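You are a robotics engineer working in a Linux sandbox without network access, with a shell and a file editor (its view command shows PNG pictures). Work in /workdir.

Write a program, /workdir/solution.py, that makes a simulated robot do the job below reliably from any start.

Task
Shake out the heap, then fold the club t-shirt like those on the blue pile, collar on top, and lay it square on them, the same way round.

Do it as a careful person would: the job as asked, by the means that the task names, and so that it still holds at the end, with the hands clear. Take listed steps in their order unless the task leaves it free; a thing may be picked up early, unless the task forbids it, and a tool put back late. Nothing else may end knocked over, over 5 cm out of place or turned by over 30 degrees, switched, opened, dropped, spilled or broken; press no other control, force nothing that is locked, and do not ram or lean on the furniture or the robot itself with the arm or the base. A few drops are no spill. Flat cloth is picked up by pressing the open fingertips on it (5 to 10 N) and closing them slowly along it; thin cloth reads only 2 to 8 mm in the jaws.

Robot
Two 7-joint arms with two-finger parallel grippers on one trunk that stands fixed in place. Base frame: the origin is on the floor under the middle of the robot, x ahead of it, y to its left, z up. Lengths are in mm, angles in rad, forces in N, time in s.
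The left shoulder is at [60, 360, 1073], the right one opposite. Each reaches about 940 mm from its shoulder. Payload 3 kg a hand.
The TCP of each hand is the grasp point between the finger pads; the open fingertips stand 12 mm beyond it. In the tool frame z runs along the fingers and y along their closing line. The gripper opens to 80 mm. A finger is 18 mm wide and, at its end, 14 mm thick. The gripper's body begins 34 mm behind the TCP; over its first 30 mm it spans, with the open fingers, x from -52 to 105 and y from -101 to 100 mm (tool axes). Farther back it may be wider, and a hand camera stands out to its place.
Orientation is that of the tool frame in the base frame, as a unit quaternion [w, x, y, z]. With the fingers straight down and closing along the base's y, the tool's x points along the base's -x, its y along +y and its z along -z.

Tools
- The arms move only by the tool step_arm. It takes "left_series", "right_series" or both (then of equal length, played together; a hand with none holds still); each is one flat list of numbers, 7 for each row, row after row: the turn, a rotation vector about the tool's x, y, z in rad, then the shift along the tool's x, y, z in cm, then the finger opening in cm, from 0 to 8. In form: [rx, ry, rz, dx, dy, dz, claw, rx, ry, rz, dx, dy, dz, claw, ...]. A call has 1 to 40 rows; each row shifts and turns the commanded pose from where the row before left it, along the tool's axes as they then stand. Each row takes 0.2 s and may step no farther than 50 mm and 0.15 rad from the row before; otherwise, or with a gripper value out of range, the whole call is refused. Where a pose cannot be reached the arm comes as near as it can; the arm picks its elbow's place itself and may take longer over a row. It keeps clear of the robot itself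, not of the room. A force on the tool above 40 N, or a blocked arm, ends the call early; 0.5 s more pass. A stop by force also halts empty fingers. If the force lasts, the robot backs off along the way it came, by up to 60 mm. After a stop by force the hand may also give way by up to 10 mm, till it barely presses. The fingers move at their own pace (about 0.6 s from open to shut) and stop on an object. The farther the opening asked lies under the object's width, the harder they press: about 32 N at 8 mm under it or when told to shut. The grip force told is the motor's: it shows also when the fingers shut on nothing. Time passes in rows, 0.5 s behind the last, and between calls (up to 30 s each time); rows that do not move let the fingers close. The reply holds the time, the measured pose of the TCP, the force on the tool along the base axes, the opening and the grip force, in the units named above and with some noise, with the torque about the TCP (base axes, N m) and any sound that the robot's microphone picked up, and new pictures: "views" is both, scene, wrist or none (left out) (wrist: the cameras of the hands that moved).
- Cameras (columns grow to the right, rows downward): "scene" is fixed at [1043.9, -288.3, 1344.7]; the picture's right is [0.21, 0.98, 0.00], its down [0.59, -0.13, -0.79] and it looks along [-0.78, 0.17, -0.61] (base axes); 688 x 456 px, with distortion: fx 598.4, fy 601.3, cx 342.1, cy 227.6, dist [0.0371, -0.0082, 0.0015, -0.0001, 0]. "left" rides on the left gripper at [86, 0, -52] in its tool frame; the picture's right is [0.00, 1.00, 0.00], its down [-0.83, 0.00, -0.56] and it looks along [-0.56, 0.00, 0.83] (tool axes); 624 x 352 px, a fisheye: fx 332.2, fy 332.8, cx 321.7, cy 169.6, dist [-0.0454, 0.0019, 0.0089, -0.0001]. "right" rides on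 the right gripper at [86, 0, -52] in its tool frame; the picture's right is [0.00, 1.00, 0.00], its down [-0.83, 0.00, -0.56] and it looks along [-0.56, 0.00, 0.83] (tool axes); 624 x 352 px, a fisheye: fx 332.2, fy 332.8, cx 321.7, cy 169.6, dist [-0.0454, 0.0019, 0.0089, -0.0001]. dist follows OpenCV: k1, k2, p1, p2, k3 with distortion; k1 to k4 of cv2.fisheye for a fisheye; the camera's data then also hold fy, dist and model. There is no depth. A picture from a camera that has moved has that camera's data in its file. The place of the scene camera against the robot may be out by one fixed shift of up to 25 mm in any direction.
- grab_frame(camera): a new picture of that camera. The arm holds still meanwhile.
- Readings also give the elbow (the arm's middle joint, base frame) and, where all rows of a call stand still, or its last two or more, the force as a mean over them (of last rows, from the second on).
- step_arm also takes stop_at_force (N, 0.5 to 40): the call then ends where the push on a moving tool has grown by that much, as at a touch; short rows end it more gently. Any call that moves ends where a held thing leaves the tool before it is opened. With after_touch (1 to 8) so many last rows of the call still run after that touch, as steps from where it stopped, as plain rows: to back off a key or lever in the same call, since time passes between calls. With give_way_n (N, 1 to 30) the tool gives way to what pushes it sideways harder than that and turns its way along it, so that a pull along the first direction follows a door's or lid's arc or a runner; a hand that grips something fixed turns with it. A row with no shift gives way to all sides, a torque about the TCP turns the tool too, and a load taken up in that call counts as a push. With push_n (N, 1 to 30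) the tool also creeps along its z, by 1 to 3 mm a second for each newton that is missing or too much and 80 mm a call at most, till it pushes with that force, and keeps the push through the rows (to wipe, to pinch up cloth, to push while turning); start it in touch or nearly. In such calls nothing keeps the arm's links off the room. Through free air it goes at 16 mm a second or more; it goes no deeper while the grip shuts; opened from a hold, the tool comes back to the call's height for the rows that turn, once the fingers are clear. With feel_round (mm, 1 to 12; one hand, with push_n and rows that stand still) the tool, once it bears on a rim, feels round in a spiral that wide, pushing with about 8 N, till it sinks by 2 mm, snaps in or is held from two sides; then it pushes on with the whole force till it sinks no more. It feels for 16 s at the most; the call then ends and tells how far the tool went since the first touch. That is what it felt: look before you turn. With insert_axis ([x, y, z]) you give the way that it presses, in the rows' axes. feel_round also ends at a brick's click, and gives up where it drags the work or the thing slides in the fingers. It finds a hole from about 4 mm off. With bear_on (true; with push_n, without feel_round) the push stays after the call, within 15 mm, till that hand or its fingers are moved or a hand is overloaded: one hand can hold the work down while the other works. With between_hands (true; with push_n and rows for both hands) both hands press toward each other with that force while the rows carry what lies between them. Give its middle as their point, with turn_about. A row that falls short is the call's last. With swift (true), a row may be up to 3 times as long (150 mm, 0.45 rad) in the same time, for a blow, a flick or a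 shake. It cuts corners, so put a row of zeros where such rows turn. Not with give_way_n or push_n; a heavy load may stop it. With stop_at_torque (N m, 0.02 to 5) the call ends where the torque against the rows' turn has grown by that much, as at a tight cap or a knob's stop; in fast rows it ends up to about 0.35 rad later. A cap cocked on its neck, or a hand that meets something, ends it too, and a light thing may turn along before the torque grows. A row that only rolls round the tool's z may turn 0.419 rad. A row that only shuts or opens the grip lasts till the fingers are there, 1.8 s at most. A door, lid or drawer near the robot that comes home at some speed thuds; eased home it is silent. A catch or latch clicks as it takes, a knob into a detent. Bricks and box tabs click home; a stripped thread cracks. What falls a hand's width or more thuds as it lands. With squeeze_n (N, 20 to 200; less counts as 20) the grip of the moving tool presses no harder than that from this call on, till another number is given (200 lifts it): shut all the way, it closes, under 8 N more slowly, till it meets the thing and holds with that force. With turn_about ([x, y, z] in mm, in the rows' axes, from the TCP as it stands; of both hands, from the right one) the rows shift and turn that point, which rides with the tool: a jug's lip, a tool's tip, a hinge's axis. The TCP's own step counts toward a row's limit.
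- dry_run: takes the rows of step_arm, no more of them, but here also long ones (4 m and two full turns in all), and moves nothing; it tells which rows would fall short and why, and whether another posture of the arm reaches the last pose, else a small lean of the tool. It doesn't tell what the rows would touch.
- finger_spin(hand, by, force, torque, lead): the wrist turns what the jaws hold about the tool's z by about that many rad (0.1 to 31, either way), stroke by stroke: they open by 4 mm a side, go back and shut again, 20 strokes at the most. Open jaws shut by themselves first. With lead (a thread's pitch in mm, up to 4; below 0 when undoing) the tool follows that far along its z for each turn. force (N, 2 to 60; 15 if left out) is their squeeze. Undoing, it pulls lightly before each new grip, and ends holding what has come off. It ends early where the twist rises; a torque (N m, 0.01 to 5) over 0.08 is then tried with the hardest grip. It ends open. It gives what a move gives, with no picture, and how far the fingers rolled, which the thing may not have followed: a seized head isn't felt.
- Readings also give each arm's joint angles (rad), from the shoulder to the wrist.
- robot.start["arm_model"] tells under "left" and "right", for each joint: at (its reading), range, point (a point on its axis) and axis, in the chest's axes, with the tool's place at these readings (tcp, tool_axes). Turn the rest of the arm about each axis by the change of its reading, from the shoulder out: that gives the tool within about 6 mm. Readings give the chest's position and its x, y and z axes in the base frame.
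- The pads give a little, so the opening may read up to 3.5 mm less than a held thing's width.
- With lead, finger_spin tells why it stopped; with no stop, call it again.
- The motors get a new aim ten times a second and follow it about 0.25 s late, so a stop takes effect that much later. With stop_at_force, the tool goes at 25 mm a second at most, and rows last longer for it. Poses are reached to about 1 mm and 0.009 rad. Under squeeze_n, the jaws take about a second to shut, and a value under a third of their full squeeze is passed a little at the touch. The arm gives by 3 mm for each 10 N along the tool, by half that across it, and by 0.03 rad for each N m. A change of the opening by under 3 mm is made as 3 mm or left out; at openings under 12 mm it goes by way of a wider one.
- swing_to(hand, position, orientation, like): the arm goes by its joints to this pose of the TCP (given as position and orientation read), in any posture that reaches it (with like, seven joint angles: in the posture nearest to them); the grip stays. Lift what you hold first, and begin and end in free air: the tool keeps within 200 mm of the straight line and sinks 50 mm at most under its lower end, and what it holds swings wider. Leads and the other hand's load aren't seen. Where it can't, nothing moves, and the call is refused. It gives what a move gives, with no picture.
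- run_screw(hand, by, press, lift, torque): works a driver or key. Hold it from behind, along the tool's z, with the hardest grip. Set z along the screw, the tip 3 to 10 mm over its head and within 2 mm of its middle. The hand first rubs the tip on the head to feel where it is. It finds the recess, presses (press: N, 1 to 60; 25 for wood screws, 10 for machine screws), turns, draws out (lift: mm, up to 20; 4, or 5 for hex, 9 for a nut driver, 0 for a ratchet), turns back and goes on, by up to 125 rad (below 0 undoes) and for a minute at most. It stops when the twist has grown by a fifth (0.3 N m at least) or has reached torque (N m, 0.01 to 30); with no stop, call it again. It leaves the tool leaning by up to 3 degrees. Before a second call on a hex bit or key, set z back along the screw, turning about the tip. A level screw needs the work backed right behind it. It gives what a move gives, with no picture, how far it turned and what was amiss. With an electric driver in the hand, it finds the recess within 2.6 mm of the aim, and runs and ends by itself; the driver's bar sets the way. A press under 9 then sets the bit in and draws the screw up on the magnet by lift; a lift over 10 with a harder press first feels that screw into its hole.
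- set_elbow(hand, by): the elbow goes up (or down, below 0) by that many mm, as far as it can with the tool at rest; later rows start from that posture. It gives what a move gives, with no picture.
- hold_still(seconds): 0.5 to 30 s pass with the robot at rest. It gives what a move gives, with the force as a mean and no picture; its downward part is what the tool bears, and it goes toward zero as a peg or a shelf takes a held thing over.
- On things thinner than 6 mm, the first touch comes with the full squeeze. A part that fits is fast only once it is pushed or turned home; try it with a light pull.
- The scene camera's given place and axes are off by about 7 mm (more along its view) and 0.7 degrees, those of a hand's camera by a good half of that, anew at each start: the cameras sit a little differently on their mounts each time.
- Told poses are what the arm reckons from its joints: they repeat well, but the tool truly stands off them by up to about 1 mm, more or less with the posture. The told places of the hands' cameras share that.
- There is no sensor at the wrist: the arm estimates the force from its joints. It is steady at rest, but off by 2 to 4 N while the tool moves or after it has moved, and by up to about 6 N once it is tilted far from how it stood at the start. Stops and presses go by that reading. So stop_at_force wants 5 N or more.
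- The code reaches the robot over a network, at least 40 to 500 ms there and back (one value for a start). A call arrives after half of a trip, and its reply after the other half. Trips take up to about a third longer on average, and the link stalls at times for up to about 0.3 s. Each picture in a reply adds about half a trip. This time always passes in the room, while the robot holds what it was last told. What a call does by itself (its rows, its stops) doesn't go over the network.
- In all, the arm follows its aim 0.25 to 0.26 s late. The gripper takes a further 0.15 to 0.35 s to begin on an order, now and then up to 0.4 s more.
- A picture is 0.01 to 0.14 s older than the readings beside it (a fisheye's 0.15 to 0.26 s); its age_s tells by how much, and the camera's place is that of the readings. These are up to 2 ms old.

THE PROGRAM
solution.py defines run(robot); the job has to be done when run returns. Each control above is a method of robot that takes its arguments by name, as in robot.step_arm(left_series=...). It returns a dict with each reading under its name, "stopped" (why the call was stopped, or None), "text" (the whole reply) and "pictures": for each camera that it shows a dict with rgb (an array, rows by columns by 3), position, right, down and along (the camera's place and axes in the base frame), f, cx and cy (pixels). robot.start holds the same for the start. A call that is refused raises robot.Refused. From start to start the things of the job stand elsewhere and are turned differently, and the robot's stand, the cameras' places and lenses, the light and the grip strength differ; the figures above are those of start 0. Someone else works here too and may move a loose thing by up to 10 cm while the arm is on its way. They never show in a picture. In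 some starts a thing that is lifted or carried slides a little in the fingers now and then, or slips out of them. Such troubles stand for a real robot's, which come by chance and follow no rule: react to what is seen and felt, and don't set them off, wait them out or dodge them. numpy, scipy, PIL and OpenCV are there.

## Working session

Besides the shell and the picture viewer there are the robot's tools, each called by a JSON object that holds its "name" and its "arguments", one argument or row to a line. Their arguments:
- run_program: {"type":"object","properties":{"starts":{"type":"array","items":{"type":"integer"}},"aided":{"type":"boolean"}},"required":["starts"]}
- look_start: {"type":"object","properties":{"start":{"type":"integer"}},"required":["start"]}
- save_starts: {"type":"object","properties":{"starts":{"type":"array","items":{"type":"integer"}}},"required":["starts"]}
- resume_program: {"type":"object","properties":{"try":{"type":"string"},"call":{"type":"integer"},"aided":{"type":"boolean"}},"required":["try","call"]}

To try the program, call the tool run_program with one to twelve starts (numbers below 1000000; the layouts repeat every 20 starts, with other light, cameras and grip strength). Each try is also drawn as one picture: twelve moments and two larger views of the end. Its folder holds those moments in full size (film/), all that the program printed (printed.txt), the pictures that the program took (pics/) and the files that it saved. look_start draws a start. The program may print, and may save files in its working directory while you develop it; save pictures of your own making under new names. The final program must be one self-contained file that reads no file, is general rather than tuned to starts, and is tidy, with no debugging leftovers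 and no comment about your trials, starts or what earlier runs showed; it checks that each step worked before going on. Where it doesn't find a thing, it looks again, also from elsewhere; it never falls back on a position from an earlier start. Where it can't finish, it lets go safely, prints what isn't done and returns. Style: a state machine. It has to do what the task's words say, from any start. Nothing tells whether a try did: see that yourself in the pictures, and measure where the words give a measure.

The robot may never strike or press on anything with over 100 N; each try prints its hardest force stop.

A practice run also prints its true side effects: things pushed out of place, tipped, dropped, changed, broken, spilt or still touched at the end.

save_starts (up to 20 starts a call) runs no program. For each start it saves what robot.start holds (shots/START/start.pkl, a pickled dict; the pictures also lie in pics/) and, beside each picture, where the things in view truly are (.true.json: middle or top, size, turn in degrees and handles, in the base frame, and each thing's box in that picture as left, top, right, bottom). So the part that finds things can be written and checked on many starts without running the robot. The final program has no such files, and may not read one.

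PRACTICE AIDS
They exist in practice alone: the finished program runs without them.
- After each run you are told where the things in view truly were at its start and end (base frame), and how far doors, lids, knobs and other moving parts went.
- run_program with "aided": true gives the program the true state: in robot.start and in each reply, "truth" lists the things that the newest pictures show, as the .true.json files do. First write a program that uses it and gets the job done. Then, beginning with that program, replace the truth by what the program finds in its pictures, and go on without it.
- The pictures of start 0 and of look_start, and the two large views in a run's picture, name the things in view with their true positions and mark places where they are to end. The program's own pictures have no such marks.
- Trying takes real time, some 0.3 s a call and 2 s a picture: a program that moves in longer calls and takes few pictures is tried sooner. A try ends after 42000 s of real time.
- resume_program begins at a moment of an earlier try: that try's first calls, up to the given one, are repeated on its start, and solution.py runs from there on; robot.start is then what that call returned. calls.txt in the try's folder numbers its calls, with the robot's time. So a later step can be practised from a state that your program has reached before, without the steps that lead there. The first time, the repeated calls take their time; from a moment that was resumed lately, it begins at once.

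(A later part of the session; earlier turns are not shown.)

View /workdir/view/a.png

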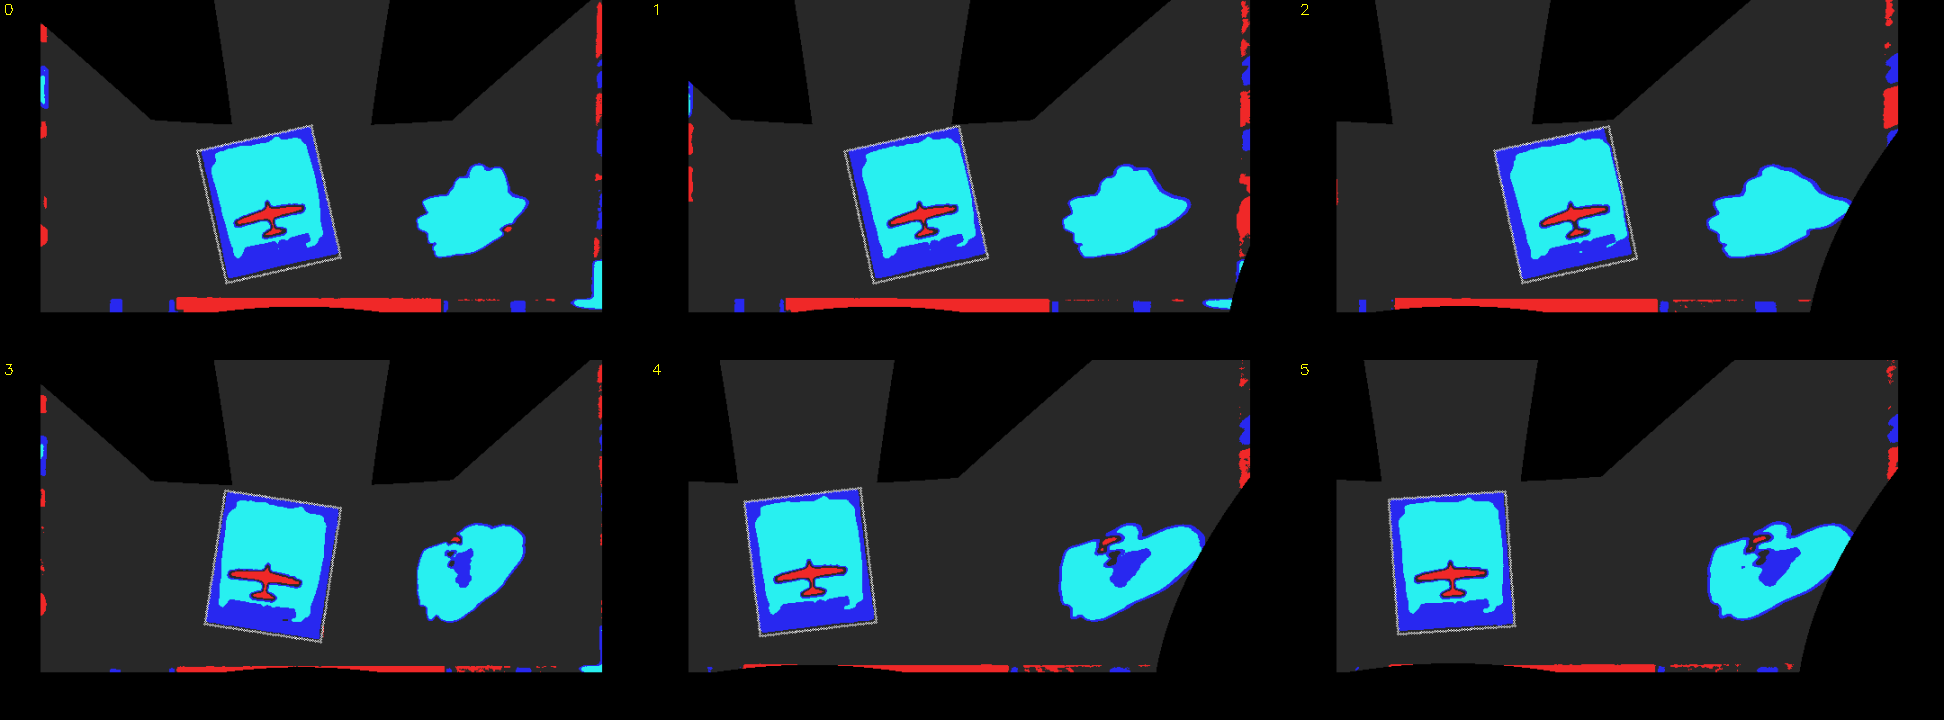

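```bash
cd /workdir; ls; wc -l core.py solution.py; nproc; free -g
```

```text
batch
core.py
dev.py
f1.txt
f2.txt
fruns
lab
meter.txt
pics
runs
shots
sim
solution.py
start0
tools
view
 1029 core.py
 1076 solution.py
 2105 total
2
               total        used        free      shared  buff/cache   available
Mem:               3           0           3           0           0           3
Swap:              0           0           0
```

```bash
cd /workdir; sed -n 1,520p core.py
```

```text
"""Shakes out a t-shirt, folds it like those on the pile and lays it on them.

The pile's board is slid aside to free the table. The shirt is hung from its lowest corners,
shaken and laid out until it lies crosswise and face down. Both sides are folded in, and the hem
is folded up to the shoulders. The packet is lifted by its collar end and laid on the pile, which
turns it face up. The board is slid back. Lengths are in mm, angles in degrees.
"""
from itertools import combinations

import cv2
import numpy as np
from scipy.ndimage import map_coordinates
from scipy.optimize import least_squares
from scipy.spatial.transform import Rotation

HANDS = ('left', 'right')
SIDE = {'left': 1, 'right': -1}
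OTHER = {'left': 'right', 'right': 'left'}
SHOULDER = {h: np.array([60., 360. * SIDE[h], 1073.]) for h in HANDS}
DOWN = np.diag([-1., 1., -1.])          # fingers straight down, closing along y
CAMERA = np.array([86., 0., -52.])      # a hand's camera in its tool frame
WRIST_NEAREST, WRIST_FARTHEST = 350, 690
WRIST_ROOM = 244                        # least distance between the two wrists
PINCH_REACH = 835
ONE_CORNER = 5.6                        # a thicker hold has more than one corner in it

TABLE, BOARD_TOP, PILE_TOP = 740., 755., 796.
TABLE_NEAR, TABLE_RIGHT, TABLE_LEFT = 430., -520., 730.
BOARD_SIZE, FOLDED_SIZE = (300., 260.), (244., 215.)
BOARD_ASIDE = (610., 470., 0.)
FOLD = FOLDED_SIZE[1] / 2               # from the shirt's middle line to a side fold
HEM_FOLD = FOLD - 10                    # the hem end is folded narrower, to lie hidden
NEAR_FOLD_X, HEM_Y = 455., 105.         # where the near fold and the hand at the hem come to lie
SLACK = {'left': 14., 'right': 36.}     # cloth that a side fold takes up at the hem and at the sleeve

# Half of the shirt's outline: (from the hem towards the collar, from the middle line).
HEM, ARMPIT, CUFF, SLEEVE, SEAM, NECK, NAPE = (np.array(p, float) for p in (
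    (0, 180), (282, 180), (248, 207), (350, 268), (422, 152), (465, 54), (447, 0)))
OPEN_HALF = np.array([HEM, ARMPIT, CUFF, SLEEVE, SEAM, NECK, NAPE])
FOLDED_HALF = np.array([(0, HEM_FOLD), (232, FOLD), (442, FOLD), NECK, NAPE])
PACKET_HALF = np.array([(NECK[0] - FOLDED_SIZE[0], FOLD), (442, FOLD), NECK, NAPE])
OPEN_AREA = 176600.
EMBLEM = np.array([305., 0.])

CELL = 2.
GX, GY = np.meshgrid(np.arange(300, 1100, CELL), np.arange(-620, 820, CELL), indexing='ij')
GRID = np.stack([GX, GY], -1)
ON_TABLE = (GX > TABLE_NEAR - 25) & (GY > TABLE_RIGHT) & (GY < TABLE_LEFT)


class Lost(Exception):
    """A move went wrong, or the cloth is not in a hand that should hold it."""


class Stuck(Exception):
    """The job cannot go on."""


# ---------------------------------------------------------------- geometry

def V(*values):
    return np.array(values, float)


def norm(v):
    return np.linalg.norm(v, axis=-1)


def unit(v):
    return np.asarray(v, float) / (norm(v) + 1e-9)


def at(p, z):
    return V(p[0], p[1], z)


def heading(v):
    return np.degrees(np.arctan2(v[1], v[0]))


def towards(angle):
    return V(np.cos(np.radians(angle)), np.sin(np.radians(angle)))


def wrap(angle, middle=0., period=360.):
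    return (angle - middle + period / 2) % period - period / 2 + middle


def turn(axis, angle):
    return cv2.Rodrigues(V(*axis) * np.radians(angle))[0]


def rotvec(R):
    return Rotation.from_matrix(R).as_rotvec()


def to_table(pose, points):
    """Points given in the frame of pose = (x, y, heading), as places on the table."""
    return pose[:2] + np.asarray(points, float) @ turn([0, 0, 1], pose[2])[:2, :2].T


def to_local(pose, points):
    return (np.asarray(points, float) - pose[:2]) @ turn([0, 0, 1], pose[2])[:2, :2]


def rectangle(size):
    return np.array([(1, 1), (-1, 1), (-1, -1), (1, -1)]) * V(*size) / 2


def outline(left, right):
    return np.vstack([left, right[::-1] * [1, -1]])


# ---------------------------------------------------------------- arms

def tool(yaw, pitch=0.):
    """Fingers down, turned by yaw; with pitch above 0 they lean away from the camera's side."""
    return turn([0, 0, 1], yaw) @ turn([0, -1, 0], pitch) @ DOWN


def tipped(R, way, angle):
    """The tool R with its fingers leaning farther along a level way."""
    return turn([way[1], -way[0], 0], angle) @ R


def wrist(p, R):
    return p - 207 * R[:, 2]


def radial(hand, p):
    return unit(p[:2] - SHOULDER[hand][:2])


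def stretch(hand, p):
    return norm(p[:2] - SHOULDER[hand][:2])


def too_far(hand, p, R):
    arm = wrist(p, R) - SHOULDER[hand]
    along = arm @ R[:, 2]
    return np.hypot(along, norm(arm - along * R[:, 2]) - 88) > WRIST_FARTHEST


def lean(hand, p, yaw):
    """Fingers down, leaning to or from the shoulder no more than the arm's reach demands."""
    R = tool(yaw)
    for _ in range(45):
        if too_far(hand, p, R):
            R = tipped(R, radial(hand, p), 2)
        elif norm(wrist(p, R) - SHOULDER[hand]) < WRIST_NEAREST:
            R = tipped(R, radial(hand, p), -2)
        else:
            break
    return R


def postures(places, yaws):
    """The tools for hands at places: as upright as their reach and each other allow. The hand
    that is nearer to its shoulder gives way, the more so where the other arm passes over it."""
    tools = {h: lean(h, p, yaws[h]) for h, p in places.items()}
    if len(places) == 2:
        inward = {h: unit((places[OTHER[h]] - places[h])[:2]) for h in HANDS}
        ahead = {h: inward[h] @ radial(h, places[h]) for h in HANDS}
        ease = {h: max(ahead[h], 0.01) for h in HANDS}
        room = WRIST_ROOM + 28 * min(*ahead.values(), 0) ** 4
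        for _ in range(40):
            if norm(np.subtract(*(wrist(places[h], tools[h]) for h in HANDS))) > room:
                break
            tools = {h: tipped(tools[h], inward[h], ease[h] / sum(ease.values())) for h in HANDS}
    return tools


def easy_yaw(hand, p):
    """The yaw from which the hand can turn about 150 degrees either way."""
    return heading(radial(hand, p)) - 46


class Arms:
    """Collects rows for both hands and plays them with step_arm."""

    def __init__(self, robot):
        self.robot, self.reply = robot, robot.start
        self.pose = {h: self.measured(h) for h in HANDS}
        self.yaw = {h: self.yaw_of(h) for h in HANDS}
        self.gap = {h: 80. for h in HANDS}
        self.rows = {h: [] for h in HANDS}

    def measured(self, hand):
        w, x, y, z = self.reply[hand + '_orientation']
        return V(*self.reply[hand + '_position']), Rotation.from_quat([x, y, z, w]).as_matrix()

    def yaw_of(self, hand):
        p, R = self.pose[hand]
        return wrap(heading(R[:, 1]) - 90, easy_yaw(hand, p))

    def pos(self, hand):
        return self.pose[hand][0].copy()

    def span(self):
        return self.pos('left') - self.pos('right')

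    def thickness(self, hand):
        return self.reply[hand + '_finger_gap']

    def holds(self, hand):
        return self.gap[hand] == 0 and self.thickness(hand) > 0.9

    def row(self, hand, p, R):
        p0, R0 = self.pose[hand]
        self.rows[hand].append([*rotvec(R0.T @ R), *(R0.T @ (p - p0) / 10), self.gap[hand] / 10])
        self.pose[hand] = p, R

    def wait(self, hands, rows=0):
        """The hands stand still until all collected rows have run, and for some rows more."""
        end = max(map(len, self.rows.values())) + rows
        for h in hands:
            while len(self.rows[h]) < end:
                self.row(h, *self.pose[h])

    def grip(self, hands, gap):
        self.wait(hands)
        self.gap.update({h: gap for h in hands})
        self.wait(hands, 1)

    def lines(self, goals, yaws, tools):
        """For each hand, seven poses on the straight way to its goal."""
        shares = np.linspace(0, 1, 7)
        places = {h: np.linspace(self.pos(h), V(*goal), 7) for h, goal in goals.items()}
        leans = [postures({h: places[h][k] for h in goals},
                          {h: self.yaw[h] + share * (yaws[h] - self.yaw[h]) for h in goals})
                 for k, share in enumerate(shares)]
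        lines = {}
        for h in goals:
            first = rotvec(self.pose[h][1] @ leans[0][h].T)
            last = rotvec(tools[h] @ leans[-1][h].T) if h in tools else np.zeros(3)
            extra = Rotation.from_rotvec(np.linspace(first, last, 7))
            lines[h] = places[h], extra * Rotation.from_matrix([pair[h] for pair in leans])
        return lines

    def move(self, goals, yaws=(), tools=(), step=49., rows=1):
        """Straight moves of the hands in goals, which start and arrive together."""
        self.wait(goals)
        yaws = {**self.yaw, **dict(yaws)}
        lines = self.lines(goals, yaws, tools)
        turns = {h: (Rs[:-1].inv() * Rs[1:]).as_rotvec() for h, (_, Rs) in lines.items()}
        costs = [np.maximum(norm(np.diff(lines[h][0], axis=0)) / step, norm(turns[h]) / 0.145) for h in goals]
        total = np.r_[0, np.cumsum(np.max(costs, axis=0) + 1e-9)]
        rows = max(rows, int(np.ceil(total[-1] - 1e-6)))
        for s in np.interp(np.linspace(0, total[-1], rows + 1)[1:], total, np.arange(7)):
            k = min(int(s), 5)
            for h, (places, Rs) in lines.items():
                R = Rs[k] * Rotation.from_rotvec(turns[h][k] * (s - k))
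                self.row(h, places[k] + (places[k + 1] - places[k]) * (s - k), R.as_matrix())
        self.yaw = yaws

    def to(self, hand, p, yaw=None, R=None, **options):
        self.move({hand: p}, {} if yaw is None else {hand: yaw}, {} if R is None else {hand: R}, **options)

    def shift(self, hands, by, **options):
        self.move({h: self.pos(h) + by for h in hands}, tools={h: self.pose[h][1] for h in hands}, **options)

    def travel(self, goals, yaws, tools):
        """Moves empty hands. Where they start or end close together, they pass side by side."""
        for places, turned in (({h: self.pos(h) for h in goals}, self.yaw), (goals, yaws)):
            if len(goals) == 2 and norm(places['left'] - places['right']) < 255:
                apart = 260 - (places['left'] - places['right'])[1]
                self.move({h: p + (0, SIDE[h] * apart / 2, 70) for h, p in places.items()}, turned)
        self.move(goals, yaws, tools)

    def unwind(self, hand, p, R):
        """If the wrist has turned over, or the hand is not at p, swings the arm to that pose."""
        if abs(self.reply[hand + '_joint angles'][4]) < 1.8 and norm(self.measured(hand)[0] - p) < 25:
            return False
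        azimuth = np.radians(-heading(radial(hand, p)))
        x, y, z, w = Rotation.from_matrix(R).as_quat()
        try:
            self.reply = self.robot.swing_to(hand=hand, position=p.tolist(), orientation=[w, x, y, z],
                                             like=[azimuth, -0.2, 0., 1.9, 0., 1.6, azimuth])
        except self.robot.Refused:
            return False
        self.pose[hand] = self.measured(hand)
        self.yaw[hand] = self.yaw_of(hand)
        return True

    def play(self, views=None, **options):
        """Sends the collected rows; tells whether they all ran as planned."""
        moved = [h for h in HANDS if self.rows[h]]
        self.wait(moved)
        rows, self.rows = self.rows, {h: [] for h in HANDS}
        count, ran = max(map(len, rows.values())), True
        for i in range(0, count, 40):
            series = {h + '_series': np.ravel(rows[h][i:i + 40]).tolist() for h in moved}
            if views and i + 40 >= count:
                series['views'] = views
            self.reply = self.robot.step_arm(**series, **options)
            if self.reply['stopped']:
                ran = False
                break
        for h in moved:
            (p, R), (true_p, true_R) = self.pose[h], self.measured(h)
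            turned = norm(rotvec(true_R.T @ R)) > 0.015
            self.pose[h] = true_p if not ran or norm(true_p - p) > 6 else p, true_R if turned else R
            if turned:
                self.yaw[h] = self.yaw_of(h)
        return ran


# ---------------------------------------------------------------- vision

def project(camera, points):
    """Pixel coordinates of points in a hand's fisheye picture."""
    d = points - V(*camera['position'])
    x, y, z = (d @ V(*camera[axis]) for axis in ('right', 'down', 'along'))
    r = np.hypot(x, y) + 1e-9
    angle = np.arctan2(r, z)
    scale = angle * np.polyval([*camera['dist'][3::-1], 1], angle ** 2) / r
    u, v = camera['f'] * x * scale + camera['cx'], camera['fy'] * y * scale + camera['cy']
    return (np.where(angle < 1.25, c, -1e4).astype(np.float32) for c in (u, v))


class PlanView:
    """What the hand cameras show on a level plane at height z, as masks over GRID. If the
    board's pose is given, what the pile on it hides is left out."""

    def __init__(self, cameras, z, board=None):
        views, votes = 0, 0
        for camera in cameras:
            u, v = project(camera, np.dstack([GX, GY, np.full_like(GX, z)]))
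            rows, columns = camera['rgb'].shape[:2]
            aside = np.abs(u - camera['cx'])
            fingers = (v > 228) & (aside > 80) & (aside < 160 + 0.9 * (v - 228))
            seen = (u > 1) & (u < columns - 2) & (v > 1) & (v < rows - 2) & ~fingers & ON_TABLE
            if board is not None:
                foot, eye = to_table(board, rectangle(V(*FOLDED_SIZE) + 36)), V(*camera['position'])
                top = eye[:2] + (foot - eye[:2]) * (eye[2] - z) / (eye[2] - PILE_TOP)
                seen &= ~paint(cv2.convexHull(np.float32([*foot, *top]))[:, 0])
            picture = cv2.GaussianBlur(camera['rgb'], (0, 0), 0.7)
            r, g, b = cv2.split(cv2.remap(picture, u, v, cv2.INTER_LINEAR).astype(np.float32))
            blueness = (b - r) / (b + r + 12)
            blueness -= np.percentile(blueness[seen], 35) if seen.any() else 0
            votes = votes + seen * np.array([blueness > 0.40, blueness > 0.17, blueness < -0.06])
            views = views + seen
        self.seen = views > 0
        self.blue, self.covered = (votes[:2] == views) & self.seen
        self.yellow = votes[2] > 0


def morph(mask, operation, size):
    return cv2.morphologyEx(mask.astype(np.uint8), operation, np.ones((size, size))) > 0


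def largest(mask):
    """The largest connected part of a mask, with its holes filled."""
    mask = morph(morph(mask, cv2.MORPH_CLOSE, 3), cv2.MORPH_OPEN, 3).astype(np.uint8)
    contours = cv2.findContours(mask, cv2.RETR_EXTERNAL, cv2.CHAIN_APPROX_NONE)[0]
    return cv2.drawContours(np.zeros_like(mask), sorted(contours, key=cv2.contourArea)[-1:], -1, 1, -1) > 0


def paint(polygon):
    cells = (polygon - GRID[0, 0])[:, ::-1] / CELL
    return cv2.fillPoly(np.zeros(GX.shape, np.uint8), [np.int32(np.round(cells))], 1) > 0


def area(mask):
    return mask.sum() * CELL ** 2


def along_edges(polygon, spacing=6.):
    return np.vstack([np.linspace(p, q, int(norm(q - p) / spacing) + 1, endpoint=False)
                      for p, q in zip(polygon, np.roll(polygon, -1, 0))])


def edge_distance(mask):
    """A function giving the distance of table places from the mask's edge, below 0 inside."""
    outside, inside = (cv2.distanceTransform(m.astype(np.uint8), cv2.DIST_L2, 5) for m in (~mask, mask))
    field = cv2.GaussianBlur(CELL * np.clip(outside - inside, -500, 500), (0, 0), 1).astype(float)
    return lambda p: map_coordinates(field, ((p - GRID[0, 0]) / CELL).T, order=1, mode='nearest')


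def fit_outline(polygon, mask, headings):
    """The pose (x, y, heading) in which the polygon best matches the mask."""
    coarse, half, shrink = 4 * CELL, 48, 4
    small = cv2.resize(mask.astype(np.float32), None, fx=1 / shrink, fy=1 / shrink, interpolation=cv2.INTER_AREA)
    small, middle, best = np.pad(small, half), polygon.mean(0), (-np.inf, None)
    for angle in headings:
        corners = to_table(V(0, 0, angle), polygon - middle)
        inside = np.zeros((2 * half + 1,) * 2, np.float32)
        cv2.fillPoly(inside, [np.int32(np.round(corners[:, ::-1] / coarse + half))], 1)
        weights = 2 * inside - cv2.dilate(inside, np.ones((11, 11)))
        _, score, _, (column, row) = cv2.minMaxLoc(cv2.matchTemplate(small, weights, cv2.TM_CCORR))
        if score > best[0]:
            place = GRID[0, 0] + coarse * V(row, column) + (coarse - CELL) / 2
            best = score, V(*to_table(V(*place, angle), -middle), angle)
    distance, points = edge_distance(mask), along_edges(polygon)
    points = points[to_table(best[1], points)[:, 0] > TABLE_NEAR]
    return least_squares(lambda pose: distance(to_table(pose, points)), best[1], loss='cauchy', f_scale=5.,
                         x_scale=[1, 1, 0.3], max_nfev=30).x


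class Shirt:
    """The shirt as it lies on the table."""

    def __init__(self, mask, view):
        self.mask, self.points = mask, GRID[mask]
        self.share = area(mask) / OPEN_AREA
        emblem = morph(mask, cv2.MORPH_ERODE, 9) & view.yellow
        self.face_up = area(emblem) > 250
        self.emblem = np.median(GRID[emblem], axis=0) if self.face_up else None

    def match(self, left, right, headings):
        """How well, and in which pose, an outline made of two halves fits."""
        polygon = outline(left, right)
        pose = fit_outline(polygon, self.mask, headings)
        inside = paint(to_table(pose, polygon))
        score = (inside & self.mask).sum() / np.where(GX > TABLE_NEAR, inside | self.mask, 0.3 * inside).sum()
        if self.face_up and norm(to_local(pose, self.emblem) - EMBLEM) > 75:
            score -= 0.15
        return score, pose

    def identify(self):
        """The best fit as (score, pose, whether it lies crosswise with its near side folded in)."""
        fits = [(*self.match(OPEN_HALF, OPEN_HALF, range(a, a + 90, 10)), False) for a in (-45, 45, 135, 225)]
        fits += [(*self.match(OPEN_HALF, FOLDED_HALF, range(-110, -69, 10)), True)]
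        return max(fits, key=lambda fit: fit[0])

    def misfit(self, pose, points):
        return np.abs(edge_distance(self.mask)(to_table(pose, points))).max()

    def corner(self, direction, near=None):
        """A place to pinch the outermost point in a direction, and the way into the cloth."""
        around = self.points
        if near is not None:
            distance = norm(around - near)
            around = around[distance < distance.min() + 60]
        depth = around @ unit(direction)
        tip = around[depth > depth.max() - 3].mean(0)
        inward = unit(self.points[norm(self.points - tip) < 45].mean(0) - tip)
        return np.maximum(tip + 20 * inward, (TABLE_NEAR + 18, -np.inf)), inward

    def sharpest_corner(self, angles):
        corners = [self.corner(towards(angle)) for angle in angles]
        return min(corners, key=lambda corner: (norm(self.points - corner[0]) < 55).sum())

    def hem_corner(self, pose, side):
        return self.corner(to_table(pose, (-1, side)) - pose[:2], to_table(pose, HEM * (1, side)))

    def sleeve_corner(self, pose, side):
        return self.corner(to_table(pose, (0.9, side)) - pose[:2], to_table(pose, SLEEVE * (1, side)))

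    def side_corners(self, pose, side):
        """The hem's corner for the left hand and the sleeve's for the right, on side 1 or -1."""
        return {'left': self.hem_corner(pose, side), 'right': self.sleeve_corner(pose, side)}

    def near_corners(self):
        """Two corners for the hands, on the robot's side, with little cloth beyond their line."""
        corners = [self.sharpest_corner((a - 8, a, a + 8)) for a in range(60, 301, 24)]
        pairs = [{'left': left, 'right': right} for left, right in combinations(corners, 2)]

        def cost(pair):
            (left, _), (right, _) = pair.values()
            beyond = np.mean((self.points - right) @ towards(heading(left - right) + 90) > 20)
            return 400 * beyond + abs(norm(left - right) - 360) / 4 + abs(swing_of(pair)) / 2

        return min((pair for pair in pairs if swing_of(pair) is not None), key=cost, default=None)

    def end_places(self, pose, way, half_width):
        """Places for both hands on the edge at the hem (way -1) or the collar (way 1)."""
        local, places = to_local(pose, self.points), {}
        for h in HANDS:
            v = -SIDE[h] * half_width
            along = way * local[np.abs(local[:, 1] - v) < 8, 0]
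            if not len(along):
                raise Lost('the folded shirt is too narrow')
            places[h] = V(way * along.max(), v)
        return places


def swing_of(corners):
    """How far the hands must turn to hold two corners across the robot's front; None if they
    cannot take them."""
    line = corners['left'][0] - corners['right'][0]
    swing = wrap(90 - heading(line))
    in_reach = all(stretch(h, corners[h][0]) < PINCH_REACH for h in HANDS)
    return swing if in_reach and abs(swing) < 120 and norm(line) > 190 else None


# ---------------------------------------------------------------- sliding the pile

PUSHES = (90, -90, 0)       # ways of a push in the board's frame: to its left, its right, ahead


def slid(pose, way, length, swing):
    """The board's pose after a push along an arc that turns it by swing."""
    chord = length * np.sinc(swing / 360)
    course = np.radians(pose[2] + way + swing / 2)
    return np.array([pose[0] + chord * np.cos(course), pose[1] + chord * np.sin(course), pose[2] + swing])


def next_push(pose, goal, slack, least_y):
    """The first of at most two pushes that bring the board nearest to the goal, or None."""
    way, length, bend = (a.ravel() for a in np.meshgrid(PUSHES, np.arange(0, 451, 18.), np.linspace(-1, 1, 9)))
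    swing = np.degrees(length * bend / 230)
    effort = 0.5 * (length > 0) + length / 600 + np.abs(swing) / 100

    def miss(poses):
        errors = (np.abs(poses[k] - goal[k]) / slack[k] for k in range(3))
        return sum(np.maximum(e - 0.4, 0) ** 2 + 0.3 * e for e in errors)

    if (np.abs(pose - goal) < slack).all():
        return None
    first = slid(pose, way, length, swing)
    second = slid(first[:, :, None], way, length, swing)
    allowed = (length > 0) & (first[0] > 540) & (first[0] < 720) & (first[1] > least_y) & (first[1] < 500)
    cost = np.where(allowed, effort + 0.02 * np.sqrt(miss(first)) + (effort + miss(second)).min(1), np.inf)
    k = np.argmin(cost)
    return (way[k], length[k], swing[k]) if cost[k] < miss(pose) + 1 else None


def placing_pose(home, least_y):
    """The board's pose nearest to home that lies left of least_y and in the right hand's reach."""
```

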